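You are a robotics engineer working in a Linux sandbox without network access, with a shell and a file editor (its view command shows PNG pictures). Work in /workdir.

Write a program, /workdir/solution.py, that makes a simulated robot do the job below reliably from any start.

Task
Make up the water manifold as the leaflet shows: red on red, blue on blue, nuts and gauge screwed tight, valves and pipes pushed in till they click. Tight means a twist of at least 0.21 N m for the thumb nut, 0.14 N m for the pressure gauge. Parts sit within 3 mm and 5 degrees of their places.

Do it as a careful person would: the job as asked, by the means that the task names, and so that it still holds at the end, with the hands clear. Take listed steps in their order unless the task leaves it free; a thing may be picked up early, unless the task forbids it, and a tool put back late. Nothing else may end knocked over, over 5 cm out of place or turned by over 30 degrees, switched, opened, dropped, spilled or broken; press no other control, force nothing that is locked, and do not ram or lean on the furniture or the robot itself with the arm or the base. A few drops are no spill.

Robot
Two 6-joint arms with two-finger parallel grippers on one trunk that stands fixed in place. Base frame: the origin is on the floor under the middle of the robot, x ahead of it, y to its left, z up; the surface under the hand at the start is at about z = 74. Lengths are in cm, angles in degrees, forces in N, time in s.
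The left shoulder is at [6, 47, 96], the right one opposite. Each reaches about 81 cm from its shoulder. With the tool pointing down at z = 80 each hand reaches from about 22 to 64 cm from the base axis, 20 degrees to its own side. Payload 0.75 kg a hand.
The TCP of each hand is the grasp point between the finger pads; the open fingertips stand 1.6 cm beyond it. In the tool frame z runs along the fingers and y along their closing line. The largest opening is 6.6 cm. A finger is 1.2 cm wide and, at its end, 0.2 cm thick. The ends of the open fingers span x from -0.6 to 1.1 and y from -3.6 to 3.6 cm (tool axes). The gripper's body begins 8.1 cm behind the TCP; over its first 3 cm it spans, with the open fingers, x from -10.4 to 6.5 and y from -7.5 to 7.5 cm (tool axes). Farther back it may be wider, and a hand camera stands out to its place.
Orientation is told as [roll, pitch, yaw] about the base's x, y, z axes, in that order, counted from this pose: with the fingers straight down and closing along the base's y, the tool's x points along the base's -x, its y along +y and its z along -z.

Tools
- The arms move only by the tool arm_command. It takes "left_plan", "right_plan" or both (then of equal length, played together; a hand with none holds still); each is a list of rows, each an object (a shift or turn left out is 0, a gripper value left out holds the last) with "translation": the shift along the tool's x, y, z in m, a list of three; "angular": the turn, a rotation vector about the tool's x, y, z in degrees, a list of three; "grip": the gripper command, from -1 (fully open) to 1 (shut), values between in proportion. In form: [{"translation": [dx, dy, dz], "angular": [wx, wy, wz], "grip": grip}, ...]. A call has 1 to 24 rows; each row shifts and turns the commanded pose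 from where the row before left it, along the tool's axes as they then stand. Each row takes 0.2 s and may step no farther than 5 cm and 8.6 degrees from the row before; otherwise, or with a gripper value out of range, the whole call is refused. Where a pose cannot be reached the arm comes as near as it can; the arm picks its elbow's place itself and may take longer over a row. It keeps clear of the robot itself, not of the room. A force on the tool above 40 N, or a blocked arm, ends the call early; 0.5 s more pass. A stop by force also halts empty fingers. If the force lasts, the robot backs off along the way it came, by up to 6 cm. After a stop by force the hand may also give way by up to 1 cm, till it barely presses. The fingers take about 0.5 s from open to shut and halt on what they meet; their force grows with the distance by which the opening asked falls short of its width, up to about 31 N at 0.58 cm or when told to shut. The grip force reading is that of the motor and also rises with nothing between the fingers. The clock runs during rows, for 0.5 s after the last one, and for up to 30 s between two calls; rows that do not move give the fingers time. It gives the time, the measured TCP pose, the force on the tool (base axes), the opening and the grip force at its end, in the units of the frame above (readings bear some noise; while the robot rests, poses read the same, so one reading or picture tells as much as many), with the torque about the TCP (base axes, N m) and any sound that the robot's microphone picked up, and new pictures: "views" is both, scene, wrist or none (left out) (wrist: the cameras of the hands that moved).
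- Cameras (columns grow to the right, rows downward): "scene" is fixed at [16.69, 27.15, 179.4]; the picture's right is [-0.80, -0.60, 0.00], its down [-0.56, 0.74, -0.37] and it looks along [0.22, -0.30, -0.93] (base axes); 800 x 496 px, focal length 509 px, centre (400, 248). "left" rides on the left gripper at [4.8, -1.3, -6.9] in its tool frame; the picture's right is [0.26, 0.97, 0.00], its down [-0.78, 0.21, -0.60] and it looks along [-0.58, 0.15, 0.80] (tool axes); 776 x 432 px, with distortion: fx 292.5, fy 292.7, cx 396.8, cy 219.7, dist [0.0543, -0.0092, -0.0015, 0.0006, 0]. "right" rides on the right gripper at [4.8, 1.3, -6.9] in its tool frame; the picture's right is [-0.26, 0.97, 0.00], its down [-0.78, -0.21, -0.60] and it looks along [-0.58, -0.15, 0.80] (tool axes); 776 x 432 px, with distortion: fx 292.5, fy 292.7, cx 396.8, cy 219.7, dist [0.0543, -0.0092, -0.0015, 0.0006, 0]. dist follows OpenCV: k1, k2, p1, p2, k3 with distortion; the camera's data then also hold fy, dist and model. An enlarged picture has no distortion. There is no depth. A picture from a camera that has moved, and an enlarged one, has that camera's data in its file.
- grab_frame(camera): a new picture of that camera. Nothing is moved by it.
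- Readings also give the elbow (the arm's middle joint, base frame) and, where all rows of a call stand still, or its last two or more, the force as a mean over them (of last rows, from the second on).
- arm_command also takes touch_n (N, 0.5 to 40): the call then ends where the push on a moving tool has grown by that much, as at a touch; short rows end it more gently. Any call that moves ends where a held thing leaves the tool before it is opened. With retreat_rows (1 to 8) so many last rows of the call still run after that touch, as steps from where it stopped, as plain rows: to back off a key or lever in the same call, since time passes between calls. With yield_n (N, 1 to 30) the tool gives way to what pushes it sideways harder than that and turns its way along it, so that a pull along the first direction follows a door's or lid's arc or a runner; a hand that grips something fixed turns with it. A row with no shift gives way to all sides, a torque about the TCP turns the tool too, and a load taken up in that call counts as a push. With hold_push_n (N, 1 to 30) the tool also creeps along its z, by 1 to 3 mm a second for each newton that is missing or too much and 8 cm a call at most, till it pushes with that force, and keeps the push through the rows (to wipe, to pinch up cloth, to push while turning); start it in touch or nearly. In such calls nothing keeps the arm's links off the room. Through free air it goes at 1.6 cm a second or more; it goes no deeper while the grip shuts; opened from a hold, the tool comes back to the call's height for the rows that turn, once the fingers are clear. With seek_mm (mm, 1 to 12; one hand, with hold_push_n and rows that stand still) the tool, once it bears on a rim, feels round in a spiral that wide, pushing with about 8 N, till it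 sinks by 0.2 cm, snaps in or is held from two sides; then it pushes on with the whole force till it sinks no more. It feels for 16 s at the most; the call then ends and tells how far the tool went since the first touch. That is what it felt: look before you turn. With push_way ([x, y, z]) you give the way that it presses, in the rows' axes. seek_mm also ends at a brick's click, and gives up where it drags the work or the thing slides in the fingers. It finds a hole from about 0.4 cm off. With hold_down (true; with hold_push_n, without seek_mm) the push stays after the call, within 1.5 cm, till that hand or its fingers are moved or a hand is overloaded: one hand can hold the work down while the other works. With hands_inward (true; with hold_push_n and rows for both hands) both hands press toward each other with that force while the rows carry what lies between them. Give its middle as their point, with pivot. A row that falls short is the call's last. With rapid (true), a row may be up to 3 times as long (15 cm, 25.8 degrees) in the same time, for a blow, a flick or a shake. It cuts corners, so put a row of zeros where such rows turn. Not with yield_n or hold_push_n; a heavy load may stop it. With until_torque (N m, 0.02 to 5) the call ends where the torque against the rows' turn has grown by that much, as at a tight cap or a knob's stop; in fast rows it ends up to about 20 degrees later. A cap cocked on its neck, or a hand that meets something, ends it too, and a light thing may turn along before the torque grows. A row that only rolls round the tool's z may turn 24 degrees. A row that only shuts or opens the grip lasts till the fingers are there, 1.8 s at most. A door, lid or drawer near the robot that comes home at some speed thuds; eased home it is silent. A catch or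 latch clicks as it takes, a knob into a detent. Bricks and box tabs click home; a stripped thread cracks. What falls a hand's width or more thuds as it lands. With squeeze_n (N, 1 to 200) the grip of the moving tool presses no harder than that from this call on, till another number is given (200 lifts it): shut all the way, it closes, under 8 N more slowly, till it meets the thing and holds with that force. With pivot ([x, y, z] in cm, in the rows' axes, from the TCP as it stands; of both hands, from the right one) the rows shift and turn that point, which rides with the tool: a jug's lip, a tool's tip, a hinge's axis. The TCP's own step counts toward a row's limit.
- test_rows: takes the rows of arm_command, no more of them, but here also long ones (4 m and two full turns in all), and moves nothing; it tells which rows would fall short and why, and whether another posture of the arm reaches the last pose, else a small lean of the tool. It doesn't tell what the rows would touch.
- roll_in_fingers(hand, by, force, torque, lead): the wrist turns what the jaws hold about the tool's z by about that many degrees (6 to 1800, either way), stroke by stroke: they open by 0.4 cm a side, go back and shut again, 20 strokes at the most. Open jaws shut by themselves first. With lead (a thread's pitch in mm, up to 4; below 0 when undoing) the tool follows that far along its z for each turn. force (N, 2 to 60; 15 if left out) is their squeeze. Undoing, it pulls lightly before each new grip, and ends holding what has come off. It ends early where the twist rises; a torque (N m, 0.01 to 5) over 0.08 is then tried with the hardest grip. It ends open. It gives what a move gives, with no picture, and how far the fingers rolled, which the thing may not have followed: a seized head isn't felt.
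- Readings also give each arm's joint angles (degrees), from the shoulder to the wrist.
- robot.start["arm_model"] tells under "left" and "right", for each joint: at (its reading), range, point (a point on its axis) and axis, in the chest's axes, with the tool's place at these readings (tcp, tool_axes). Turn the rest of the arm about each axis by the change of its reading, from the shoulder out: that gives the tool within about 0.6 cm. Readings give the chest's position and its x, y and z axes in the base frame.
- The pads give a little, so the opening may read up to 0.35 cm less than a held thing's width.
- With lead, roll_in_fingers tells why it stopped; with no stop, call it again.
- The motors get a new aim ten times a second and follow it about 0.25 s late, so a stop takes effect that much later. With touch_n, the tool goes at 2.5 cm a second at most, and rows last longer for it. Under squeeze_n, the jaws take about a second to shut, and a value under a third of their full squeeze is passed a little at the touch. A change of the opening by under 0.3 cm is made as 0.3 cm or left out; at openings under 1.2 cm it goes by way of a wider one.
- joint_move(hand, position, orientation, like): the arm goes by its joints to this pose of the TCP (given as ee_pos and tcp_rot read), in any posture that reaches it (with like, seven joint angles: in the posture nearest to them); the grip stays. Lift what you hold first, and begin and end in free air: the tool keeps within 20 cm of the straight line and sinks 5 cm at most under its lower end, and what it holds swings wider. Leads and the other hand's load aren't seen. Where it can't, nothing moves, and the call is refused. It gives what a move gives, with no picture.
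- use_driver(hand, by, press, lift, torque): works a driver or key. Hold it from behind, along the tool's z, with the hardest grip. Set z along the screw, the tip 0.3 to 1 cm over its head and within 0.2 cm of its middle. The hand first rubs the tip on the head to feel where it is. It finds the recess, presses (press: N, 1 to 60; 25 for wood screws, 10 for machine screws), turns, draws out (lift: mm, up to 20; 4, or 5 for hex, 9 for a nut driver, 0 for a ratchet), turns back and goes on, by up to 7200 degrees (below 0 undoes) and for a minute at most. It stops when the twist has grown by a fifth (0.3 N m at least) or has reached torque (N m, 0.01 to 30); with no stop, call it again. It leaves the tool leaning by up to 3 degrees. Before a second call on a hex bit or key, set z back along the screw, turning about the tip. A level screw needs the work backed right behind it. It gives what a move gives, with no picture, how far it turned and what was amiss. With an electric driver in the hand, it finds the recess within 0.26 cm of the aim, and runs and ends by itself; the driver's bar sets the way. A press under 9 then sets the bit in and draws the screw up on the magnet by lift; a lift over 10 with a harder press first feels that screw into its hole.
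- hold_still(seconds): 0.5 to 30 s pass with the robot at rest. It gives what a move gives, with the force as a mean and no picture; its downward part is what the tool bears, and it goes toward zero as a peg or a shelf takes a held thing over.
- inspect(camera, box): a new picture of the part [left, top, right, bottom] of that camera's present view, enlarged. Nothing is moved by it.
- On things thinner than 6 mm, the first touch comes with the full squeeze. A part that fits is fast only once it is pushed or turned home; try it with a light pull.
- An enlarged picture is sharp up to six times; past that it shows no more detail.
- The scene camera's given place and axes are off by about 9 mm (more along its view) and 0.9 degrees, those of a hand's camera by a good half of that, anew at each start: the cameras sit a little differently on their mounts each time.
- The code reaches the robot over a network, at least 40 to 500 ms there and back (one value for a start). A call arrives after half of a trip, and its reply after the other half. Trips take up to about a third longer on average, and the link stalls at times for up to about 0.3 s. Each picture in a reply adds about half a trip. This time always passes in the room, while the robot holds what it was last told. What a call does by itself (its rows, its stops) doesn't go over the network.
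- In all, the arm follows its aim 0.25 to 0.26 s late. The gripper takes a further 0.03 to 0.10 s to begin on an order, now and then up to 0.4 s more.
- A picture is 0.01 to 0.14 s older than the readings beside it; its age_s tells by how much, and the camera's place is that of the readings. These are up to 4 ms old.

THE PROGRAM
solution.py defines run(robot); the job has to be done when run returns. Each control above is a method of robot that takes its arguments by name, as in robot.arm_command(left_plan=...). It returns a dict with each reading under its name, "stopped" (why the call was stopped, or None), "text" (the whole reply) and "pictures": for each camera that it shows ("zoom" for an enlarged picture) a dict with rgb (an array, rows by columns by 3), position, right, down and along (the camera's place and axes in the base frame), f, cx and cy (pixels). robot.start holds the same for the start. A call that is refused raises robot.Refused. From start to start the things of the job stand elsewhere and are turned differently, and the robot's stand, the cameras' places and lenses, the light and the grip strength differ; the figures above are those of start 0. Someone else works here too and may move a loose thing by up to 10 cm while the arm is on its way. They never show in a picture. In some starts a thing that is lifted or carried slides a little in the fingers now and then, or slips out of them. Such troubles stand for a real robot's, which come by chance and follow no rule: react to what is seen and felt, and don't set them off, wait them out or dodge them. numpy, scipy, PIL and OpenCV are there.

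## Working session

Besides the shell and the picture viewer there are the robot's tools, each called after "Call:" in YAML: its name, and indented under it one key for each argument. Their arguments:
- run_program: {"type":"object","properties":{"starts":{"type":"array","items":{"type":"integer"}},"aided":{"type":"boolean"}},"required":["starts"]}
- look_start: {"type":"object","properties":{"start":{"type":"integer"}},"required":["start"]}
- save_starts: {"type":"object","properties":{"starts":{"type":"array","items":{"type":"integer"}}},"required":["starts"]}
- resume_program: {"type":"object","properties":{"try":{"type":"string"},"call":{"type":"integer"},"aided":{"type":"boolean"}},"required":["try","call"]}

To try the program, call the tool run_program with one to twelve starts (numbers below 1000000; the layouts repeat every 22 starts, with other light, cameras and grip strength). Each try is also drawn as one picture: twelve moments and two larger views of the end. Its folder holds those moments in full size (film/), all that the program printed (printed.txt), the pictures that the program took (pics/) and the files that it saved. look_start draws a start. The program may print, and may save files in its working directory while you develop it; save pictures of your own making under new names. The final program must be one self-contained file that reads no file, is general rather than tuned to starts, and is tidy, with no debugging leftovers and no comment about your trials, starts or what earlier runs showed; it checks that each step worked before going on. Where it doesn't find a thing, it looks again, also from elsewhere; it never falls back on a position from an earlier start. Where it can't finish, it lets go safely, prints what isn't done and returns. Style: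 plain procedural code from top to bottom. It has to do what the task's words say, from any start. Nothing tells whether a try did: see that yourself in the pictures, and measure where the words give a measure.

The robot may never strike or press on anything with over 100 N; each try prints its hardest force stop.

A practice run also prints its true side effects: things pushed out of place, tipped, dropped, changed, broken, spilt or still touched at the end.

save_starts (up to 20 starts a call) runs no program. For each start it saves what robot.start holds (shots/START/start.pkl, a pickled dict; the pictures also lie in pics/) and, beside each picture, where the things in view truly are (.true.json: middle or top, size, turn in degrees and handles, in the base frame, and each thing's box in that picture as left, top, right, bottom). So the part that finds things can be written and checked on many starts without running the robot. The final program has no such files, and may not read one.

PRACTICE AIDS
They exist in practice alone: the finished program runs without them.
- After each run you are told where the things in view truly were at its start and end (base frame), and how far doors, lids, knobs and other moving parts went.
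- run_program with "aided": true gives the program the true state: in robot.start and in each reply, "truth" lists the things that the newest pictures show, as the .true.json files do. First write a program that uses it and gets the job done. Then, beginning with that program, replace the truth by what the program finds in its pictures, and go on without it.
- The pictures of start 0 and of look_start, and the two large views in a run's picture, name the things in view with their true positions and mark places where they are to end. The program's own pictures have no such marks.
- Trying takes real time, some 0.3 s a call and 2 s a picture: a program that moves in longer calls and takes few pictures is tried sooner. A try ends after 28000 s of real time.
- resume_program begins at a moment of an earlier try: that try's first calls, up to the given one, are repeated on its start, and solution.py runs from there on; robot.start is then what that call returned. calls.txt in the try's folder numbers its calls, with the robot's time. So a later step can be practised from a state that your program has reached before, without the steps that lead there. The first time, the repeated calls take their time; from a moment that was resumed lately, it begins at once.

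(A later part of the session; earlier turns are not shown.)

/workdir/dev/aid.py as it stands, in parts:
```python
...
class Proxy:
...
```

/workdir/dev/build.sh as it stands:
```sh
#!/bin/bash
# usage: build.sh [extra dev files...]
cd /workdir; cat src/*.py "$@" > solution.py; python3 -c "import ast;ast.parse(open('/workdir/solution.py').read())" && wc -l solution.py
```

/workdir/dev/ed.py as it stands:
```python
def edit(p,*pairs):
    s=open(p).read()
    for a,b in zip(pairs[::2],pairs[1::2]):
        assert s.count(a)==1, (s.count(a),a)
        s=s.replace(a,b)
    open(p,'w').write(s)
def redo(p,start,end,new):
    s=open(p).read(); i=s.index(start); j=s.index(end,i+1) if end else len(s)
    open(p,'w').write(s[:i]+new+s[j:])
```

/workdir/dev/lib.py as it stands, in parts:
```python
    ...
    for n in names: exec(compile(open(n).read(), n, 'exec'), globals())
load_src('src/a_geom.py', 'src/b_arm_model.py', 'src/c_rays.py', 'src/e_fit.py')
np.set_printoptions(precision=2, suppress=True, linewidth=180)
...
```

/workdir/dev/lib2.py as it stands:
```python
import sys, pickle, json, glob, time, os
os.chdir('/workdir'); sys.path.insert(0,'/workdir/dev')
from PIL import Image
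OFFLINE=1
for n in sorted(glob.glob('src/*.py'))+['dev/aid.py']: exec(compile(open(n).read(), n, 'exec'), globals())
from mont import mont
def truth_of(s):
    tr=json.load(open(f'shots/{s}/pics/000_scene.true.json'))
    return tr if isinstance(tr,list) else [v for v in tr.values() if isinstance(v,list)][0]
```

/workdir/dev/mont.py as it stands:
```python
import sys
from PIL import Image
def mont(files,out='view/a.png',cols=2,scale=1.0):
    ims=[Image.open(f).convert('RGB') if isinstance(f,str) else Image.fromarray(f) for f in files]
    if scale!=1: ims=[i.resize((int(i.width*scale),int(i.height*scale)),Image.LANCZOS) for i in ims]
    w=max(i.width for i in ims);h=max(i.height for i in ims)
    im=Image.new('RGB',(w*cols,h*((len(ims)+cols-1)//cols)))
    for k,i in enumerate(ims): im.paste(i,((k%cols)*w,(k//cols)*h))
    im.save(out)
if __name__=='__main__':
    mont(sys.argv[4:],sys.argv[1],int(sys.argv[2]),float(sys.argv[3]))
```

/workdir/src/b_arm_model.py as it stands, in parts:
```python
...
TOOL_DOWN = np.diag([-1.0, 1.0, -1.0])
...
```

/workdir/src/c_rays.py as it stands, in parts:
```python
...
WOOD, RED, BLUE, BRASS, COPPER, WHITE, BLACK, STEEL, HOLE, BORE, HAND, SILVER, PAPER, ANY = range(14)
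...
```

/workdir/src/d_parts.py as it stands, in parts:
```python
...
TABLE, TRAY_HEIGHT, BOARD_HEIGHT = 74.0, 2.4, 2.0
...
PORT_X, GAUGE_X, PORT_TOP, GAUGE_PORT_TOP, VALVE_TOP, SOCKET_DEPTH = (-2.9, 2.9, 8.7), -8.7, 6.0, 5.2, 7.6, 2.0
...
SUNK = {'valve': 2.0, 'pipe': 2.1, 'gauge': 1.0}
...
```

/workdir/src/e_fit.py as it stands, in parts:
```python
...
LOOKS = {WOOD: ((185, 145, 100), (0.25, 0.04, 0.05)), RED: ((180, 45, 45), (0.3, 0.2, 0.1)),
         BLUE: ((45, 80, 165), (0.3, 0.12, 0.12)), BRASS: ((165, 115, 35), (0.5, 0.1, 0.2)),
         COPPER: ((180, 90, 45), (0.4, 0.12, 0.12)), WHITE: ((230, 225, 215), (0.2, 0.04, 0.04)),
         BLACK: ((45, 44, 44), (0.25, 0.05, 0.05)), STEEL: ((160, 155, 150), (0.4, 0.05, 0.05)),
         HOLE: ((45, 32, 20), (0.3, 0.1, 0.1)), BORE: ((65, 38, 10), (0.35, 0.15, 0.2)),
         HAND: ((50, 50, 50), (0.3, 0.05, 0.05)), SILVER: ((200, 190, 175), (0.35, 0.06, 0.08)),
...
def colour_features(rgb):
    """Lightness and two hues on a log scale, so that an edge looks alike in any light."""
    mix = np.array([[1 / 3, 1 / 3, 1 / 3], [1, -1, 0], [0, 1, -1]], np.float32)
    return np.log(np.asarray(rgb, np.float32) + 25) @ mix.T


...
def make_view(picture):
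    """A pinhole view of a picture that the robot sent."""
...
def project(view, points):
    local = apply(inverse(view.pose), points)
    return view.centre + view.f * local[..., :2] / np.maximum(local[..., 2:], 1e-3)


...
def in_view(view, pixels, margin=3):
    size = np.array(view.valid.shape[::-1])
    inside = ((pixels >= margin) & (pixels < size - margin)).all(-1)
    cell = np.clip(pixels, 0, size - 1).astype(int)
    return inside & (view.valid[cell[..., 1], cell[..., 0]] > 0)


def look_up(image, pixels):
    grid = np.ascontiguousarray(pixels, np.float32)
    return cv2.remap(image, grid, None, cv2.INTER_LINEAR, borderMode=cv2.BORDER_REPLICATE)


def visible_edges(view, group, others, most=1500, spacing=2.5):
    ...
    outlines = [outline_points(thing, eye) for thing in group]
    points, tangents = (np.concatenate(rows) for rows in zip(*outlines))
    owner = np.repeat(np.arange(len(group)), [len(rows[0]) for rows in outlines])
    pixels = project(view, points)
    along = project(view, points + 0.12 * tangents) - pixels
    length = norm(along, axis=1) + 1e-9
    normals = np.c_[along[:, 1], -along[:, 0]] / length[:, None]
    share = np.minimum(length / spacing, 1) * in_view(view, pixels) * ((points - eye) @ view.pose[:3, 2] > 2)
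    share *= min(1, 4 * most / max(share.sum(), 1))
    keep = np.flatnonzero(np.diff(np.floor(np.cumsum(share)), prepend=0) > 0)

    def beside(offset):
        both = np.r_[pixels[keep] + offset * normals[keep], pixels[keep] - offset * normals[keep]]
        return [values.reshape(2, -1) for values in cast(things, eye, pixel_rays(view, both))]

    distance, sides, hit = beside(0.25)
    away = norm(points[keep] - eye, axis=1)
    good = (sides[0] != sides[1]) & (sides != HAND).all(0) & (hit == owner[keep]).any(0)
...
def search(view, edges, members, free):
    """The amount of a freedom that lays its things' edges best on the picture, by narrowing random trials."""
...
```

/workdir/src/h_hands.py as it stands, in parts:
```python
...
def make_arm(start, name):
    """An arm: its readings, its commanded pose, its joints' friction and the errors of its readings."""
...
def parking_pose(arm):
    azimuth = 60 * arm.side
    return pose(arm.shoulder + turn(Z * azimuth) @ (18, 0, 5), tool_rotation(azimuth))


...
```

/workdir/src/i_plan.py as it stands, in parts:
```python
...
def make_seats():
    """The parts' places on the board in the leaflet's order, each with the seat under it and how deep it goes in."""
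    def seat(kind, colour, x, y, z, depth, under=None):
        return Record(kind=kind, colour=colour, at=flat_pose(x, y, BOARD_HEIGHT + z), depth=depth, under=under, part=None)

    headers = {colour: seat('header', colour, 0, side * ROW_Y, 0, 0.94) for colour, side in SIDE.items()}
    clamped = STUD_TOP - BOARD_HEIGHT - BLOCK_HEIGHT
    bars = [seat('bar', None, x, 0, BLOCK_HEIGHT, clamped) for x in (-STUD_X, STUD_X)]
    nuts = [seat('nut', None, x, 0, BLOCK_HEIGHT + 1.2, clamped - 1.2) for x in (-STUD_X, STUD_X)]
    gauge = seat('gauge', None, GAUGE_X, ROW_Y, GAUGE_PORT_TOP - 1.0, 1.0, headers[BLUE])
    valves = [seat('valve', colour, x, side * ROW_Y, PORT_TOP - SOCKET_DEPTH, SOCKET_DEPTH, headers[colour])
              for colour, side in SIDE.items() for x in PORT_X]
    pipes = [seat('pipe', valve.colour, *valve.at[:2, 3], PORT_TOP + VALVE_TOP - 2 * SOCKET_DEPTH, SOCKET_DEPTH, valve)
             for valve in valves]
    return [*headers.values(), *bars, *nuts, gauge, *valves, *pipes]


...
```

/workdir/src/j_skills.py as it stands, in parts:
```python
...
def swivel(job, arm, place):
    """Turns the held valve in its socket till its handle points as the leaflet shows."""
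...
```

View /workdir/view/a.png

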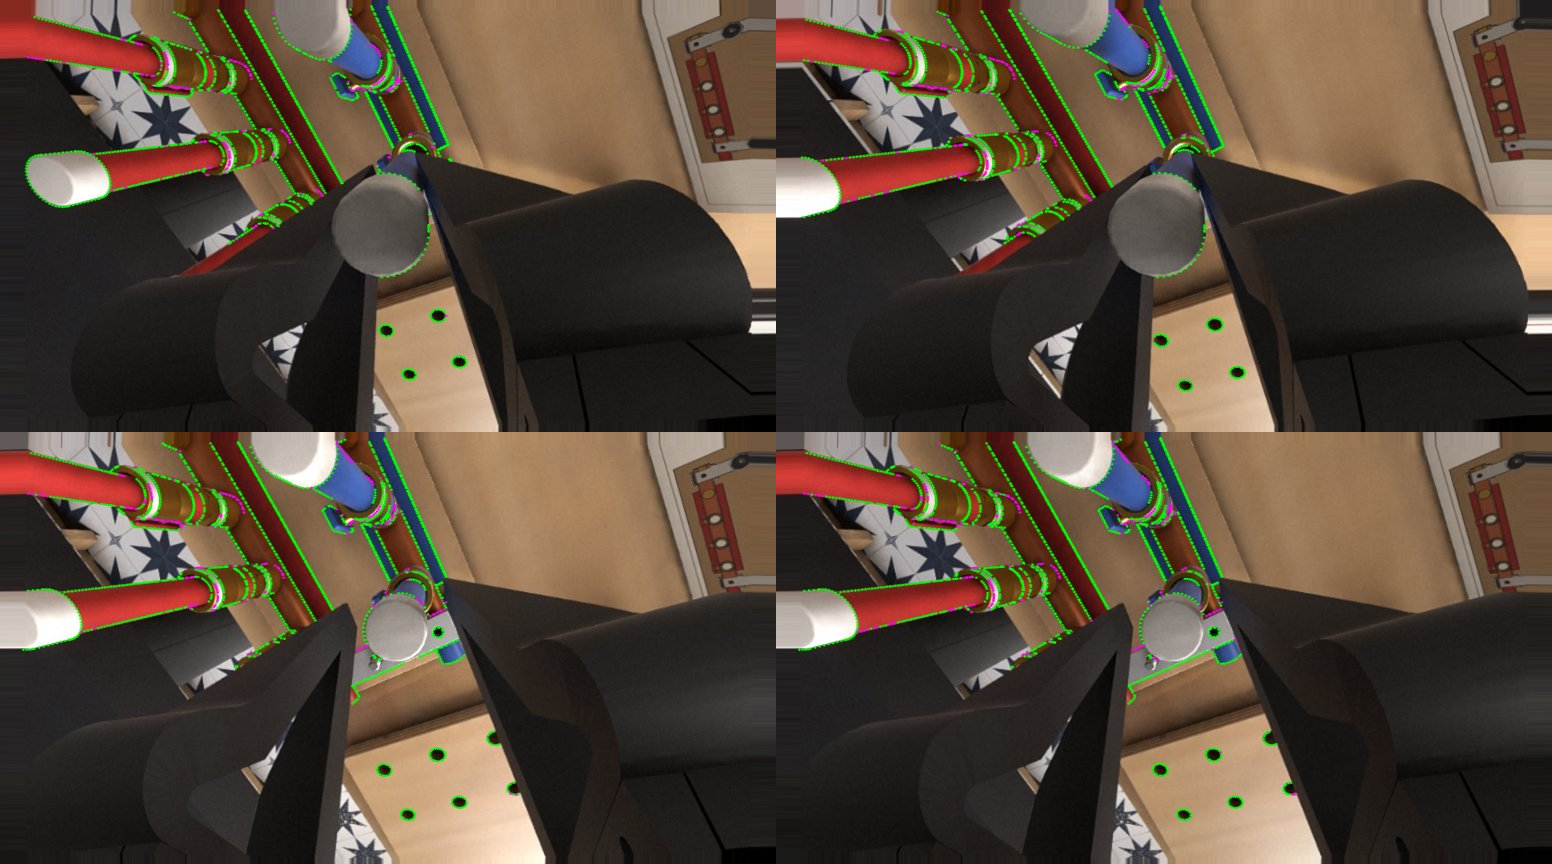

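```bash
cd /workdir && cat > /tmp/p.py <<'E'
exec(open('/workdir/dev/ed.py').read())
edit('src/e_fit.py', "    share *= min(1, 4 * most / max(share.sum(), 1))\n", """    weight = np.bincount(owner, share, len(group))[owner] + 100
    share *= np.minimum(4 * most / weight ** 0.6 / max((share / weight ** 0.6).sum(), 1e-3), 1)
""")
edit('src/i_plan.py', "PORT_TOP + VALVE_TOP - 2 * SOCKET_DEPTH, SOCKET_DEPTH, valve)", "PORT_TOP + VALVE_TOP - SUNK['valve'] - SUNK['pipe'], SUNK['pipe'], valve)",
"PORT_TOP - SOCKET_DEPTH, SOCKET_DEPTH, headers", "PORT_TOP - SUNK['valve'], SUNK['valve'], headers")
E
python3 /tmp/p.py; cat > dev/e14.py <<'E'
def run(robot):
    robot = Proxy(robot)
    job = Record(robot=robot, arms=[make_arm(robot.start, n) for n in ('left', 'right')], heard='')
    for arm in job.arms:
        p = parking_pose(arm)
        r = robot.joint_move(hand=arm.name, position=p[:3, 3].tolist(), orientation=Rotation.from_matrix(p[:3, :3] @ TOOL_DOWN).as_euler('xyz', True).tolist())
    r = robot.grab_frame(camera='scene'); out = {'scene': r['pictures']['scene'], 'truth': robot.start['truth'], 'tiles': []}
    for x in (0, 266, 532):
        for y in (0, 165, 330):
            box = [x, y, x + 266, y + 165]
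            z = robot.inspect(camera='scene', box=box)
            out['tiles'].append((box, z['pictures']['zoom']))
    pickle.dump(out, open('survey.pkl', 'wb'))
E
dev/build.sh dev/aid.py dev/e14.py
```

```text
1601 solution.py
```

Call:
run_program:
  starts: [23,24,25,26,27,28,29,30,31,32]
  aided: true

```text
start 23: the program ran to its end; ended at 7 s after 12 calls; force stops 0; side effects: none; picture: runs/020_start23/film.png
truly, at the start (base frame, cm): manifold backboard middle [43.9, 8.6, 78.3], turned 0.0 degrees; hot header middle [47.8, 46.5, 79.4], turned -1.0 degrees; clamp bar middle [54.7, 34.9, 77.0], turned -1.0 degrees; cold header middle [47.2, -34.0, 79.4], turned 0.0 degrees; clamp bar middle [54.2, -22.5, 77.0], turned 0.0 degrees; shutoff valve middle [34.3, 29.6, 78.2], turned -91.0 degrees; branch pipe middle [35.0, 36.6, 79.3], turned -91.0 degrees; shutoff valve middle [50.2, 24.2, 75.2], turned 75.0 degrees; branch pipe middle [41.5, 36.5, 79.3], turned -91.0 degrees; shutoff valve middle [34.9, 24.2, 75.1], turned 95.0 degrees; branch pipe middle [48.0, 36.5, 79.3], turned -91.0 degrees; thumb nut middle [61.0, 37.3, 77.2], turned -91.0 degrees; shutoff valve middle [41.3, -10.1, 75.1], turned 73.0 degrees; branch pipe middle [34.5, -24.0, 79.3], turned -90.0 degrees; shutoff valve middle [30.7, -11.8, 75.2], turned -100.0 degrees; branch pipe middle [41.0, -24.0, 79.3], turned -90.0 degrees
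truly, at the end (base frame, cm): manifold backboard middle [43.9, 8.6, 78.3], turned 0.0 degrees; hot header middle [47.8, 46.5, 79.4], turned -1.0 degrees; clamp bar middle [54.7, 34.9, 77.0], turned -1.0 degrees; cold header middle [47.2, -34.0, 79.4], turned 0.0 degrees; clamp bar middle [54.2, -22.5, 77.0], turned 0.0 degrees; shutoff valve middle [34.3, 29.6, 78.2], turned -91.0 degrees; branch pipe middle [35.0, 36.6, 79.3], turned -91.0 degrees; shutoff valve middle [50.2, 24.2, 75.2], turned 75.0 degrees; branch pipe middle [41.5, 36.5, 79.3], turned -91.0 degrees; shutoff valve middle [34.9, 24.2, 75.1], turned 95.0 degrees; branch pipe middle [48.0, 36.5, 79.3], turned -91.0 degrees; thumb nut middle [61.0, 37.3, 77.2], turned -91.0 degrees; shutoff valve middle [41.3, -10.1, 75.1], turned 73.0 degrees; branch pipe middle [34.5, -24.0, 79.3], turned -90.0 degrees; shutoff valve middle [30.7, -11.8, 75.2], turned -100.0 degrees; branch pipe middle [41.0, -24.0, 79.3], turned -90.0 degrees

start 24: the program ran to its end; ended at 7 s after 12 calls; force stops 0; side effects: none; picture: runs/020_start24/film.png
truly, at the start (base frame, cm): manifold backboard middle [51.4, 1.3, 78.3], turned -95.0 degrees; hot header middle [46.0, 42.8, 79.4], turned -1.0 degrees; clamp bar middle [52.8, 31.2, 77.0], turned -1.0 degrees; cold header middle [46.8, -39.4, 79.4], turned -2.0 degrees; clamp bar middle [54.1, -28.2, 77.0], turned -2.0 degrees; shutoff valve middle [32.5, 26.0, 78.2], turned -91.0 degrees; branch pipe middle [33.1, 33.0, 79.3], turned -91.0 degrees; shutoff valve middle [32.9, 19.5, 75.1], turned 71.0 degrees; branch pipe middle [39.6, 32.9, 79.3], turned -91.0 degrees; shutoff valve middle [45.5, 25.8, 78.2], turned -91.0 degrees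; branch pipe middle [46.1, 32.8, 79.3], turned -91.0 degrees; thumb nut middle [59.2, 33.7, 77.2], turned -91.0 degrees; shutoff valve middle [34.0, -22.0, 78.2], turned -92.0 degrees; branch pipe middle [34.4, -29.0, 79.3], turned -92.0 degrees; shutoff valve middle [40.5, -22.2, 78.2], turned -92.0 degrees; branch pipe middle [40.9, -29.2, 79.3], turned -92.0 degrees
truly, at the end (base frame, cm): manifold backboard middle [51.4, 1.3, 78.3], turned -95.0 degrees; hot header middle [46.0, 42.8, 79.4], turned -1.0 degrees; clamp bar middle [52.8, 31.2, 77.0], turned -1.0 degrees; cold header middle [46.8, -39.4, 79.4], turned -2.0 degrees; clamp bar middle [54.1, -28.2, 77.0], turned -2.0 degrees; shutoff valve middle [32.5, 26.0, 78.2], turned -91.0 degrees; branch pipe middle [33.1, 33.0, 79.3], turned -91.0 degrees; shutoff valve middle [32.9, 19.5, 75.1], turned 71.0 degrees; branch pipe middle [39.6, 32.9, 79.3], turned -91.0 degrees; shutoff valve middle [45.5, 25.8, 78.2], turned -91.0 degrees; branch pipe middle [46.1, 32.8, 79.3], turned -91.0 degrees; thumb nut middle [59.2, 33.7, 77.2], turned -91.0 degrees; shutoff valve middle [34.0, -22.0, 78.2], turned -92.0 degrees; branch pipe middle [34.4, -29.0, 79.3], turned -92.0 degrees; shutoff valve middle [40.5, -22.2, 78.2], turned -92.0 degrees; branch pipe middle [40.9, -29.2, 79.3], turned -92.0 degrees

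start 25: the program ran to its end; ended at 7 s after 12 calls; force stops 0; side effects: none; picture: runs/020_start25/film.png
truly, at the start (base frame, cm): manifold backboard middle [48.6, 15.4, 78.3], turned -91.0 degrees; hot header middle [46.4, 55.8, 79.4], turned -4.0 degrees; clamp bar middle [52.6, 43.8, 77.0], turned -4.0 degrees; cold header middle [45.1, -25.6, 79.4], turned -3.0 degrees; clamp bar middle [52.8, -14.5, 77.0], turned -3.0 degrees; shutoff valve middle [31.9, 39.8, 78.2], turned -94.0 degrees; branch pipe middle [33.0, 46.7, 79.3], turned -94.0 degrees; shutoff valve middle [38.4, 39.3, 78.2], turned -94.0 degrees; branch pipe middle [39.5, 46.2, 79.3], turned -94.0 degrees; shutoff valve middle [44.9, 38.8, 78.2], turned -94.0 degrees; branch pipe middle [46.0, 45.8, 79.3], turned -94.0 degrees; thumb nut middle [59.0, 45.8, 77.2], turned -94.0 degrees; shutoff valve middle [32.8, -7.8, 78.2], turned -93.0 degrees; branch pipe middle [33.0, -14.9, 79.3], turned -93.0 degrees; shutoff valve middle [39.3, -8.2, 78.2], turned -93.0 degrees; branch pipe middle [39.5, -15.2, 79.3], turned -93.0 degrees
truly, at the end (base frame, cm): manifold backboard middle [48.6, 15.4, 78.3], turned -91.0 degrees; hot header middle [46.4, 55.8, 79.4], turned -4.0 degrees; clamp bar middle [52.6, 43.8, 77.0], turned -4.0 degrees; cold header middle [45.1, -25.6, 79.4], turned -3.0 degrees; clamp bar middle [52.8, -14.5, 77.0], turned -3.0 degrees; shutoff valve middle [31.9, 39.8, 78.2], turned -94.0 degrees; branch pipe middle [33.0, 46.7, 79.3], turned -94.0 degrees; shutoff valve middle [38.4, 39.3, 78.2], turned -94.0 degrees; branch pipe middle [39.5, 46.2, 79.3], turned -94.0 degrees; shutoff valve middle [44.9, 38.8, 78.2], turned -94.0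 degrees; branch pipe middle [46.0, 45.8, 79.3], turned -94.0 degrees; thumb nut middle [59.0, 45.8, 77.2], turned -94.0 degrees; shutoff valve middle [32.8, -7.8, 78.2], turned -93.0 degrees; branch pipe middle [33.0, -14.9, 79.3], turned -93.0 degrees; shutoff valve middle [39.3, -8.2, 78.2], turned -93.0 degrees; branch pipe middle [39.5, -15.2, 79.3], turned -93.0 degrees

start 26: the program ran to its end; ended at 13 s after 12 calls; force stops 0; side effects: none; picture: runs/020_start26/film.png
truly, at the start (base frame, cm): manifold backboard middle [44.8, 17.7, 78.3], turned 12.0 degrees; hot header middle [46.9, 56.3, 79.4], turned -4.0 degrees; clamp bar middle [53.1, 44.3, 77.0], turned -4.0 degrees; cold header middle [47.2, -24.0, 79.4], turned 0.0 degrees; clamp bar middle [54.2, -12.5, 77.0], turned 0.0 degrees; shutoff valve middle [32.4, 40.3, 78.2], turned -94.0 degrees; branch pipe middle [33.5, 47.2, 79.3], turned -94.0 degrees; shutoff valve middle [38.9, 39.8, 78.2], turned -94.0 degrees; branch pipe middle [40.0, 46.7, 79.3], turned -94.0 degrees; shutoff valve middle [45.4, 39.3, 78.2], turned -94.0 degrees; branch pipe middle [46.5, 46.3, 79.3], turned -94.0 degrees; thumb nut middle [59.5, 46.3, 77.2], turned -94.0 degrees; shutoff valve middle [31.2, 0.3, 76.4], turned 10.0 degrees; branch pipe middle [34.5, -14.0, 79.3], turned -90.0 degrees; shutoff valve middle [40.4, -7.0, 78.2], turned -90.0 degrees; branch pipe middle [41.0, -14.0, 79.3], turned -90.0 degrees
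truly, at the end (base frame, cm): manifold backboard middle [44.8, 17.7, 78.3], turned 12.0 degrees; hot header middle [46.9, 56.3, 79.4], turned -4.0 degrees; clamp bar middle [53.1, 44.3, 77.0], turned -4.0 degrees; cold header middle [47.2, -24.0, 79.4], turned 0.0 degrees; clamp bar middle [54.2, -12.5, 77.0], turned 0.0 degrees; shutoff valve middle [32.4, 40.3, 78.2], turned -94.0 degrees; branch pipe middle [33.5, 47.2, 79.3], turned -94.0 degrees; shutoff valve middle [38.9, 39.8, 78.2], turned -94.0 degrees; branch pipe middle [40.0, 46.7, 79.3], turned -94.0 degrees; shutoff valve middle [45.4, 39.3, 78.2], turned -94.0 degrees; branch pipe middle [46.5, 46.3, 79.3], turned -94.0 degrees; thumb nut middle [59.5, 46.3, 77.2], turned -94.0 degrees; shutoff valve middle [31.2, 0.3, 76.4], turned 10.0 degrees; branch pipe middle [34.5, -14.0, 79.3], turned -90.0 degrees; shutoff valve middle [40.4, -7.0, 78.2], turned -90.0 degrees; branch pipe middle [41.0, -14.0, 79.3], turned -90.0 degrees

start 27: the program ran to its end; ended at 9 s after 12 calls; force stops 0; side effects: none; picture: runs/020_start27/film.png
truly, at the start (base frame, cm): manifold backboard middle [49.7, -2.4, 78.3], turned -84.0 degrees; hot header middle [46.8, 38.0, 79.4], turned -1.0 degrees; clamp bar middle [53.7, 26.4, 77.0], turned -1.0 degrees; cold header middle [46.2, -45.1, 79.4], turned -2.0 degrees; clamp bar middle [53.5, -33.9, 77.0], turned -2.0 degrees; shutoff valve middle [33.3, 21.1, 78.2], turned -91.0 degrees; branch pipe middle [34.0, 28.1, 79.3], turned -91.0 degrees; shutoff valve middle [39.8, 21.1, 78.2], turned -91.0 degrees; branch pipe middle [40.5, 28.1, 79.3], turned -91.0 degrees; shutoff valve middle [31.0, 12.7, 75.1], turned -111.0 degrees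; branch pipe middle [47.0, 28.0, 79.3], turned -91.0 degrees; thumb nut middle [60.0, 28.9, 77.2], turned -91.0 degrees; shutoff valve middle [33.4, -27.7, 78.2], turned -92.0 degrees; branch pipe middle [33.8, -34.8, 79.3], turned -92.0 degrees; shutoff valve middle [39.9, -27.9, 78.2], turned -92.0 degrees; branch pipe middle [40.3, -35.0, 79.3], turned -92.0 degrees
truly, at the end (base frame, cm): manifold backboard middle [49.7, -2.4, 78.3], turned -84.0 degrees; hot header middle [46.8, 38.0, 79.4], turned -1.0 degrees; clamp bar middle [53.7, 26.4, 77.0], turned -1.0 degrees; cold header middle [46.2, -45.1, 79.4], turned -2.0 degrees; clamp bar middle [53.5, -33.9, 77.0], turned -2.0 degrees; shutoff valve middle [33.3, 21.1, 78.2], turned -91.0 degrees; branch pipe middle [34.0, 28.1, 79.3], turned -91.0 degrees; shutoff valve middle [39.8, 21.1, 78.2], turned -91.0 degrees; branch pipe middle [40.5, 28.1, 79.3], turned -91.0 degrees; shutoff valve middle [31.0, 12.7, 75.1], turned -111.0 degrees; branch pipe middle [47.0, 28.0, 79.3], turned -91.0 degrees; thumb nut middle [60.0, 28.9, 77.2], turned -91.0 degrees; shutoff valve middle [33.4, -27.7, 78.2], turned -92.0 degrees; branch pipe middle [33.8, -34.8, 79.3], turned -92.0 degrees; shutoff valve middle [39.9, -27.9, 78.2], turned -92.0 degrees; branch pipe middle [40.3, -35.0, 79.3], turned -92.0 degrees

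start 28: the program ran to its end; ended at 8 s after 12 calls; force stops 0; side effects: none; picture: runs/020_start28/film.png
truly, at the start (base frame, cm): manifold backboard middle [50.0, 8.2, 78.3], turned -163.0 degrees; hot header middle [52.3, 52.9, 79.4], turned 0.0 degrees; clamp bar middle [59.4, 41.4, 77.0], turned 0.0 degrees; cold header middle [50.8, -30.9, 79.4], turned -1.0 degrees; clamp bar middle [58.0, -19.6, 77.0], turned -1.0 degrees; shutoff valve middle [56.7, 28.0, 75.1], turned -91.0 degrees; branch pipe middle [39.7, 42.8, 79.3], turned -90.0 degrees; shutoff valve middle [40.7, 28.6, 75.1], turned 122.0 degrees; branch pipe middle [46.2, 42.9, 79.3], turned -90.0 degrees; shutoff valve middle [52.1, 35.9, 78.2], turned -90.0 degrees; branch pipe middle [52.7, 42.9, 79.3], turned -90.0 degrees; thumb nut middle [65.7, 44.0, 77.2], turned -90.0 degrees; shutoff valve middle [37.9, -13.6, 78.2], turned -91.0 degrees; branch pipe middle [38.3, -20.6, 79.3], turned -91.0 degrees; shutoff valve middle [44.4, -13.8, 78.2], turned -91.0 degrees; branch pipe middle [44.8, -20.8, 79.3], turned -91.0 degrees
truly, at the end (base frame, cm): manifold backboard middle [50.0, 8.2, 78.3], turned -163.0 degrees; hot header middle [52.3, 52.9, 79.4], turned 0.0 degrees; clamp bar middle [59.4, 41.4, 77.0], turned 0.0 degrees; cold header middle [50.8, -30.9, 79.4], turned -1.0 degrees; clamp bar middle [58.0, -19.6, 77.0], turned -1.0 degrees; shutoff valve middle [56.7, 28.0, 75.1], turned -91.0 degrees; branch pipe middle [39.7, 42.8, 79.3], turned -90.0 degrees; shutoff valve middle [40.7, 28.6, 75.1], turned 122.0 degrees; branch pipe middle [46.2, 42.9, 79.3], turned -90.0 degrees; shutoff valve middle [52.1, 35.9, 78.2], turned -90.0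 degrees; branch pipe middle [52.7, 42.9, 79.3], turned -90.0 degrees; thumb nut middle [65.7, 44.0, 77.2], turned -90.0 degrees; shutoff valve middle [37.9, -13.6, 78.2], turned -91.0 degrees; branch pipe middle [38.3, -20.6, 79.3], turned -91.0 degrees; shutoff valve middle [44.4, -13.8, 78.2], turned -91.0 degrees; branch pipe middle [44.8, -20.8, 79.3], turned -91.0 degrees

start 29: the program ran to its end; ended at 11 s after 12 calls; force stops 0; side effects: none; picture: runs/020_start29/film.png
truly, at the start (base frame, cm): manifold backboard middle [47.7, -1.4, 78.3], turned -91.0 degrees; hot header middle [47.7, 43.8, 79.4], turned 5.0 degrees; clamp bar middle [55.6, 33.0, 77.0], turned 5.0 degrees; cold header middle [45.1, -40.6, 79.4], turned 0.0 degrees; clamp bar middle [52.0, -29.0, 77.0], turned 0.0 degrees; shutoff valve middle [35.9, 25.8, 78.2], turned -85.0 degrees; branch pipe middle [35.9, 32.8, 79.3], turned -85.0 degrees; shutoff valve middle [42.3, 26.3, 78.2], turned -85.0 degrees; branch pipe middle [42.4, 33.4, 79.3], turned -85.0 degrees; shutoff valve middle [48.8, 26.9, 78.2], turned -85.0 degrees; branch pipe middle [48.8, 33.9, 79.3], turned -85.0 degrees; thumb nut middle [61.7, 36.0, 77.2], turned -85.0 degrees; shutoff valve middle [31.7, -23.7, 78.2], turned -90.0 degrees; branch pipe middle [32.3, -30.7, 79.3], turned -90.0 degrees; shutoff valve middle [38.2, -23.6, 78.2], turned -90.0 degrees; branch pipe middle [38.8, -30.6, 79.3], turned -90.0 degrees
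truly, at the end (base frame, cm): manifold backboard middle [47.7, -1.4, 78.3], turned -91.0 degrees; hot header middle [47.7, 43.8, 79.4], turned 5.0 degrees; clamp bar middle [55.6, 33.0, 77.0], turned 5.0 degrees; cold header middle [45.1, -40.6, 79.4], turned 0.0 degrees; clamp bar middle [52.0, -29.0, 77.0], turned 0.0 degrees; shutoff valve middle [35.9, 25.8, 78.2], turned -85.0 degrees; branch pipe middle [35.9, 32.8, 79.3], turned -85.0 degrees; shutoff valve middle [42.3, 26.3, 78.2], turned -85.0 degrees; branch pipe middle [42.4, 33.4, 79.3], turned -85.0 degrees; shutoff valve middle [48.8, 26.9, 78.2], turned -85.0 degrees; branch pipe middle [48.8, 33.9, 79.3], turned -85.0 degrees; thumb nut middle [61.7, 36.0, 77.2], turned -85.0 degrees; shutoff valve middle [31.7, -23.7, 78.2], turned -90.0 degrees; branch pipe middle [32.3, -30.7, 79.3], turned -90.0 degrees; shutoff valve middle [38.2, -23.6, 78.2], turned -90.0 degrees; branch pipe middle [38.8, -30.6, 79.3], turned -90.0 degrees

start 30: the program ran to its end; ended at 8 s after 12 calls; force stops 0; side effects: none; picture: runs/020_start30/film.png
truly, at the start (base frame, cm): manifold backboard middle [43.2, 6.5, 78.3], turned 90.0 degrees; hot header middle [47.1, 47.5, 79.4], turned 4.0 degrees; clamp bar middle [54.9, 36.6, 77.0], turned 4.0 degrees; cold header middle [47.5, -35.0, 79.4], turned 6.0 degrees; clamp bar middle [53.1, -22.8, 77.0], turned 6.0 degrees; shutoff valve middle [35.0, 29.7, 78.2], turned -86.0 degrees; branch pipe middle [35.1, 36.7, 79.3], turned -86.0 degrees; shutoff valve middle [41.5, 30.1, 78.2], turned -86.0 degrees; branch pipe middle [41.6, 37.1, 79.3], turned -86.0 degrees; shutoff valve middle [48.0, 30.6, 78.2], turned -86.0 degrees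; branch pipe middle [48.1, 37.6, 79.3], turned -86.0 degrees; thumb nut middle [61.0, 39.5, 77.2], turned -86.0 degrees; shutoff valve middle [32.4, -19.6, 78.2], turned -84.0 degrees; branch pipe middle [33.7, -26.5, 79.3], turned -84.0 degrees; shutoff valve middle [38.8, -18.9, 78.2], turned -84.0 degrees; branch pipe middle [40.2, -25.8, 79.3], turned -84.0 degrees
truly, at the end (base frame, cm): manifold backboard middle [43.2, 6.5, 78.3], turned 90.0 degrees; hot header middle [47.1, 47.5, 79.4], turned 4.0 degrees; clamp bar middle [54.9, 36.6, 77.0], turned 4.0 degrees; cold header middle [47.5, -35.0, 79.4], turned 6.0 degrees; clamp bar middle [53.1, -22.8, 77.0], turned 6.0 degrees; shutoff valve middle [35.0, 29.7, 78.2], turned -86.0 degrees; branch pipe middle [35.1, 36.7, 79.3], turned -86.0 degrees; shutoff valve middle [41.5, 30.1, 78.2], turned -86.0 degrees; branch pipe middle [41.6, 37.1, 79.3], turned -86.0 degrees; shutoff valve middle [48.0, 30.6, 78.2], turned -86.0 degrees; branch pipe middle [48.1, 37.6, 79.3], turned -86.0 degrees; thumb nut middle [61.0, 39.5, 77.2], turned -86.0 degrees; shutoff valve middle [32.4, -19.6, 78.2], turned -84.0 degrees; branch pipe middle [33.7, -26.5, 79.3], turned -84.0 degrees; shutoff valve middle [38.8, -18.9, 78.2], turned -84.0 degrees; branch pipe middle [40.2, -25.8, 79.3], turned -84.0 degrees

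start 31: the program ran to its end; ended at 10 s after 12 calls; force stops 0; side effects: none; picture: runs/020_start31/film.png
truly, at the start (base frame, cm): manifold backboard middle [47.9, 4.3, 78.3], turned -89.0 degrees; hot header middle [48.7, 47.8, 79.4], turned -1.0 degrees; clamp bar middle [55.4, 36.2, 77.0], turned -1.0 degrees; cold header middle [44.6, -34.7, 79.4], turned 0.0 degrees; clamp bar middle [51.7, -23.2, 77.0], turned 0.0 degrees; shutoff valve middle [32.7, 21.9, 75.1], turned -93.0 degrees; branch pipe middle [35.8, 38.1, 79.3], turned -91.0 degrees; shutoff valve middle [41.5, 31.0, 78.2], turned -91.0 degrees; branch pipe middle [42.2, 38.0, 79.3], turned -91.0 degrees; shutoff valve middle [48.0, 30.8, 78.2], turned -91.0 degrees; branch pipe middle [48.7, 37.8, 79.3], turned -91.0 degrees; thumb nut middle [61.8, 38.5, 77.2], turned -91.0 degrees; shutoff valve middle [31.4, -17.6, 78.2], turned -90.0 degrees; branch pipe middle [32.0, -24.6, 79.3], turned -90.0 degrees; shutoff valve middle [32.2, -8.1, 75.1], turned -81.0 degrees; branch pipe middle [38.5, -24.6, 79.3], turned -90.0 degrees
truly, at the end (base frame, cm): manifold backboard middle [47.9, 4.3, 78.3], turned -89.0 degrees; hot header middle [48.7, 47.8, 79.4], turned -1.0 degrees; clamp bar middle [55.4, 36.2, 77.0], turned -1.0 degrees; cold header middle [44.6, -34.7, 79.4], turned 0.0 degrees; clamp bar middle [51.7, -23.2, 77.0], turned 0.0 degrees; shutoff valve middle [32.7, 21.9, 75.1], turned -93.0 degrees; branch pipe middle [35.8, 38.1, 79.3], turned -91.0 degrees; shutoff valve middle [41.5, 31.0, 78.2], turned -91.0 degrees; branch pipe middle [42.2, 38.0, 79.3], turned -91.0 degrees; shutoff valve middle [48.0, 30.8, 78.2], turned -91.0 degrees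; branch pipe middle [48.7, 37.8, 79.3], turned -91.0 degrees; thumb nut middle [61.8, 38.5, 77.2], turned -91.0 degrees; shutoff valve middle [31.4, -17.6, 78.2], turned -90.0 degrees; branch pipe middle [32.0, -24.6, 79.3], turned -90.0 degrees; shutoff valve middle [32.2, -8.1, 75.1], turned -81.0 degrees; branch pipe middle [38.5, -24.6, 79.3], turned -90.0 degrees

start 32: the program ran to its end; ended at 13 s after 12 calls; force stops 0; side effects: none; picture: runs/020_start32/film.png
truly, at the start (base frame, cm): manifold backboard middle [48.0, -4.0, 78.3], turned -90.0 degrees; hot header middle [45.1, 37.5, 79.4], turned 4.0 degrees; clamp bar middle [52.9, 26.5, 77.0], turned 4.0 degrees; cold header middle [46.6, -44.1, 79.4], turned -1.0 degrees; clamp bar middle [53.8, -32.7, 77.0], turned -1.0 degrees; shutoff valve middle [33.2, 14.4, 75.1], turned 95.0 degrees; branch pipe middle [33.2, 26.6, 79.3], turned -86.0 degrees; shutoff valve middle [39.6, 20.0, 78.2], turned -86.0 degrees; branch pipe middle [39.6, 27.1, 79.3], turned -86.0 degrees; shutoff valve middle [46.0, 20.5, 78.2], turned -86.0 degrees; branch pipe middle [46.1, 27.5, 79.3], turned -86.0 degrees; thumb nut middle [59.0, 29.5, 77.2], turned -86.0 degrees; shutoff valve middle [33.5, -26.9, 78.2], turned -91.0 degrees; branch pipe middle [34.0, -33.9, 79.3], turned -91.0 degrees; shutoff valve middle [32.2, -20.2, 75.1], turned 66.0 degrees; branch pipe middle [40.5, -34.0, 79.3], turned -91.0 degrees
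truly, at the end (base frame, cm): manifold backboard middle [48.0, -4.0, 78.3], turned -90.0 degrees; hot header middle [45.1, 37.5, 79.4], turned 4.0 degrees; clamp bar middle [52.9, 26.5, 77.0], turned 4.0 degrees; cold header middle [46.6, -44.1, 79.4], turned -1.0 degrees; clamp bar middle [53.8, -32.7, 77.0], turned -1.0 degrees; shutoff valve middle [33.2, 14.4, 75.1], turned 95.0 degrees; branch pipe middle [33.2, 26.6, 79.3], turned -86.0 degrees; shutoff valve middle [39.6, 20.0, 78.2], turned -86.0 degrees; branch pipe middle [39.6, 27.1, 79.3], turned -86.0 degrees; shutoff valve middle [46.0, 20.5, 78.2], turned -86.0 degrees; branch pipe middle [46.1, 27.5, 79.3], turned -86.0 degrees; thumb nut middle [59.0, 29.5, 77.2], turned -86.0 degrees; shutoff valve middle [33.5, -26.9, 78.2], turned -91.0 degrees; branch pipe middle [34.0, -33.9, 79.3], turned -91.0 degrees; shutoff valve middle [32.2, -20.2, 75.1], turned 66.0 degrees; branch pipe middle [40.5, -34.0, 79.3], turned -91.0 degrees
```

```bash
cd /workdir
cat > /tmp/q.py <<'E'
exec(open('/workdir/dev/lib2.py').read())
ims=[]
for s in range(23,33):
    d=pickle.load(open(f'runs/020_start{s}/survey.pkl','rb'))
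    p=d['scene']; z=d['tiles'][4][1]
    if s<26: print(s,p['rgb'].shape,p['f'],p['cx'],p['cy'],z['rgb'].shape,z['f'],z['cx'],z['cy'],z['along'],p['along'],p['position'],z['position'],z.get('dist'),p.get('dist'))
    ims.append(cv2.resize(p['rgb'],(480,298),interpolation=cv2.INTER_AREA))
ims+= [ims[0]*0]*2
cv2.imwrite('view/a.png',np.vstack([np.hstack(ims[i:i+4]) for i in (0,4,8)])[...,::-1])
E
python3 /tmp/q.py
```

```text
23 (496, 800, 3) 493.3 400.0 248.0 (496, 800, 3) 1482.8 403.0 249.5 [ 0.13 -0.72 -0.68] [ 0.13 -0.72 -0.68] [ 31.19  79.75 144.62] [ 31.19  79.75 144.62] None None
24 (496, 800, 3) 470.4 400.0 248.0 (496, 800, 3) 1414.0 403.0 249.5 [ 0.17 -0.24 -0.96] [ 0.17 -0.24 -0.96] [ 22.6   26.77 179.79] [ 22.6   26.77 179.79] None None
25 (496, 800, 3) 681.4 400.0 248.0 (496, 800, 3) 2048.3 403.0 249.5 [ 0.23 -0.17 -0.96] [ 0.23 -0.17 -0.96] [ 10.72  40.14 214.65] [ 10.72  40.14 214.65] None None
```

View /workdir/view/a.png

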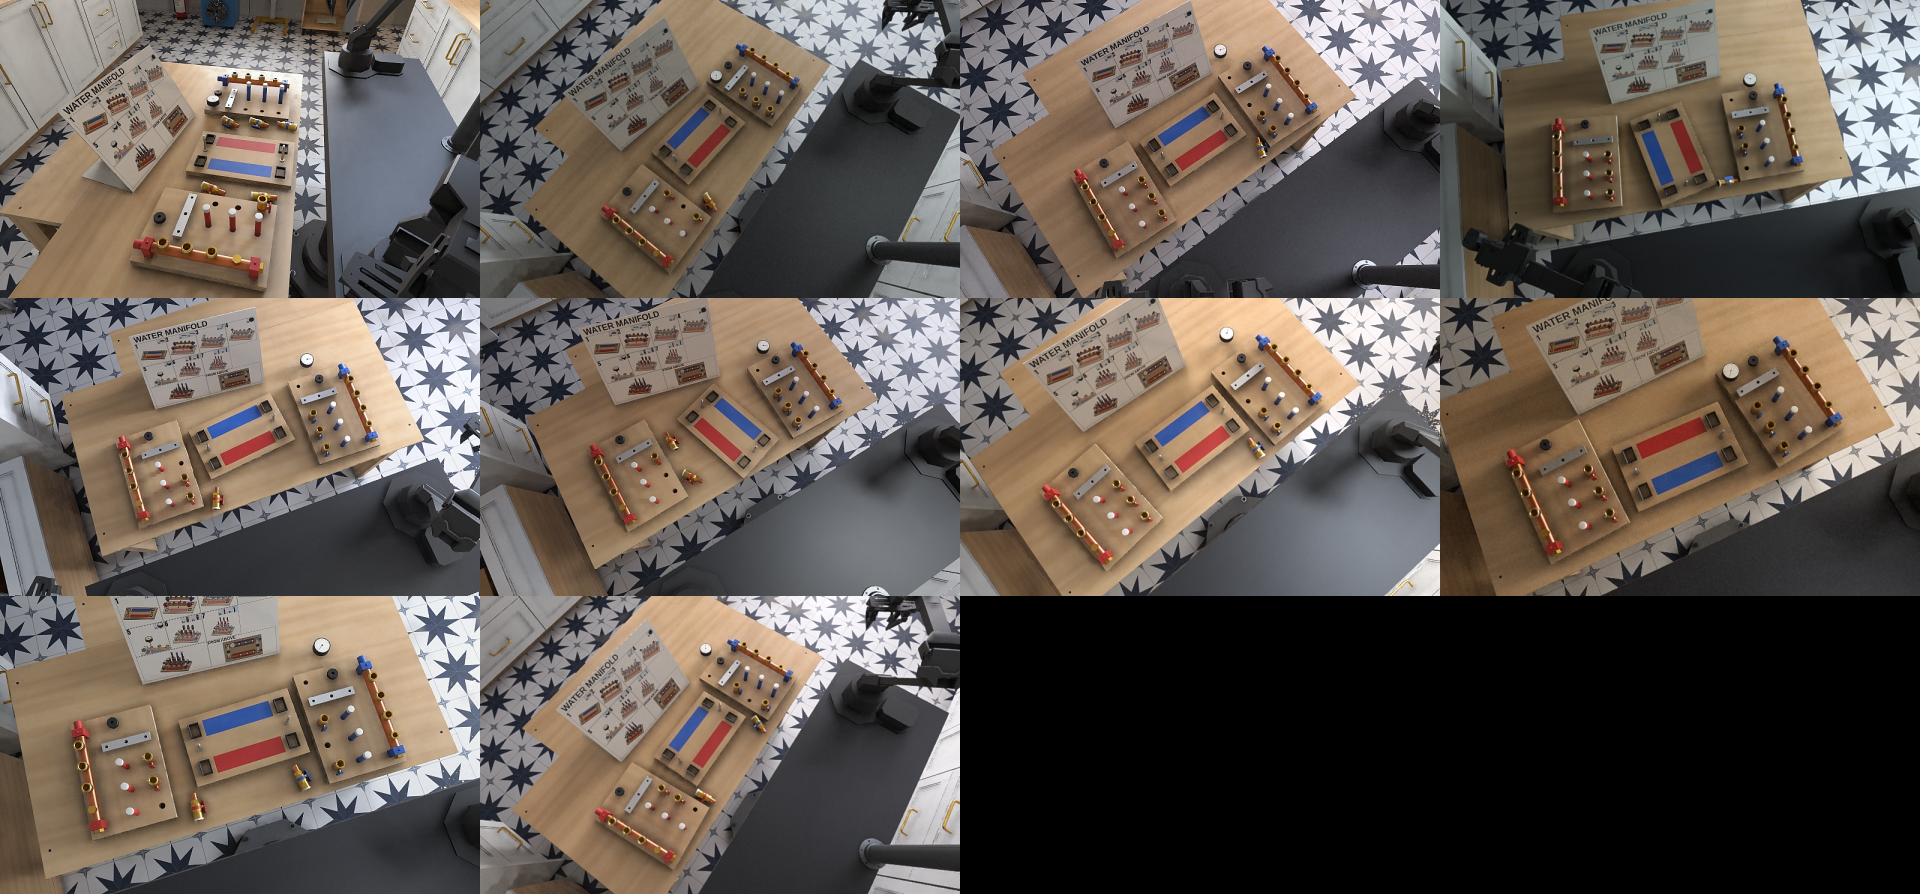

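```bash
cd /workdir && cat > src/f_find.py <<'E'
# ---------------------------------------------------------------- finding things

ZOOM = 3


def grid_over(x, y, z):
    return np.stack(np.meshgrid(x, y, z, indexing='ij'), -1).reshape(-1, 3)


def balanced(view):
    """The view with its colours corrected so that the table's wood has its usual colour."""
    pixels = project(view, grid_over(np.arange(32, 68), np.arange(-55, 60), TABLE))
    wood = np.median(look_up(view.rgb, pixels[None, in_view(view, pixels)])[0], 0)
    view.features = colour_features(view.rgb * (LOOKS[WOOD][0] / wood).astype(np.float32))
    return view


def scene_view(robot):
    """A sharp view from the scene camera, put together from enlarged pictures."""
    plain = robot.start['pictures']['scene']
    size = np.array(plain['rgb'].shape[1::-1])
    whole = dict(plain, dist=None, rgb=cv2.resize(plain['rgb'], size * ZOOM), **{key: ZOOM * plain[key] for key in ('f', 'cx', 'cy')})
    for tile in product(range(ZOOM), repeat=2):
        corner = np.multiply(tile, size // ZOOM - 1)
        part = robot.inspect(camera='scene', box=[*corner.tolist(), *(corner + size // ZOOM + 3).tolist()])['pictures']['zoom']
        scale = whole['f'] / part['f']
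        shift = [whole[key] - 0.5 - scale * (part[key] - 0.5) for key in ('cx', 'cy')]
        cv2.warpAffine(part['rgb'], np.c_[scale * np.eye(2), shift], size * ZOOM, whole['rgb'], borderMode=cv2.BORDER_TRANSPARENT)
    return balanced(make_view(whole))


E
cat >> dev/lib2.py <<'E'
class SurveyRobot:
    def __init__(s, n):
        s.d = pickle.load(open(glob.glob(f'runs/*_start{n}/survey.pkl')[-1], 'rb'))
        s.start = dict(pickle.load(open(f'shots/{n % 22}/start.pkl', 'rb')), pictures=dict(pickle.load(open(f'shots/{n % 22}/start.pkl', 'rb'))['pictures'], scene=s.d['scene']), truth=s.d['truth'])
    def inspect(s, camera, box):
        return {'pictures': {'zoom': min(s.d['tiles'], key=lambda t: abs(t[0][0] - box[0]) + abs(t[0][1] - box[1]))[1]}}
def crop(view, im, points, pad=20):
    p = project(view, np.array(points, float)); a = np.maximum(p.min(0) - pad, 0).astype(int); b = (p.max(0) + pad).astype(int)
    return im[a[1]:b[1], a[0]:b[0]]
def sheet(ims, cols, w, h, path='view/a.png'):
    out = np.zeros((-(-len(ims) // cols) * h, cols * w, 3), np.uint8)
    for i, im in enumerate(ims):
        k = min(w / im.shape[1], h / im.shape[0]); im = cv2.resize(im, None, fx=k, fy=k, interpolation=cv2.INTER_AREA if k < 1 else cv2.INTER_CUBIC)[:h, :w]
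        out[i // cols * h:i // cols * h + im.shape[0], i % cols * w:i % cols * w + im.shape[1]] = im
    cv2.imwrite(path, out[..., ::-1])
E
cat > /tmp/q.py <<'E'
exec(open('/workdir/dev/lib2.py').read())
ims=[]
for s in (23,26):
    t=time.time(); v=scene_view(SurveyRobot(s)); print(time.time()-t)
    ims.append(crop(v,v.rgb,[(28,-35,74),(28,58,74),(70,45,74),(70,-35,74),(80,-10,100),(80,35,100)],0))
sheet(ims,2,950,1000)
E
python3 /tmp/q.py
```

```text
0.33037328720092773
0.22256708145141602
```

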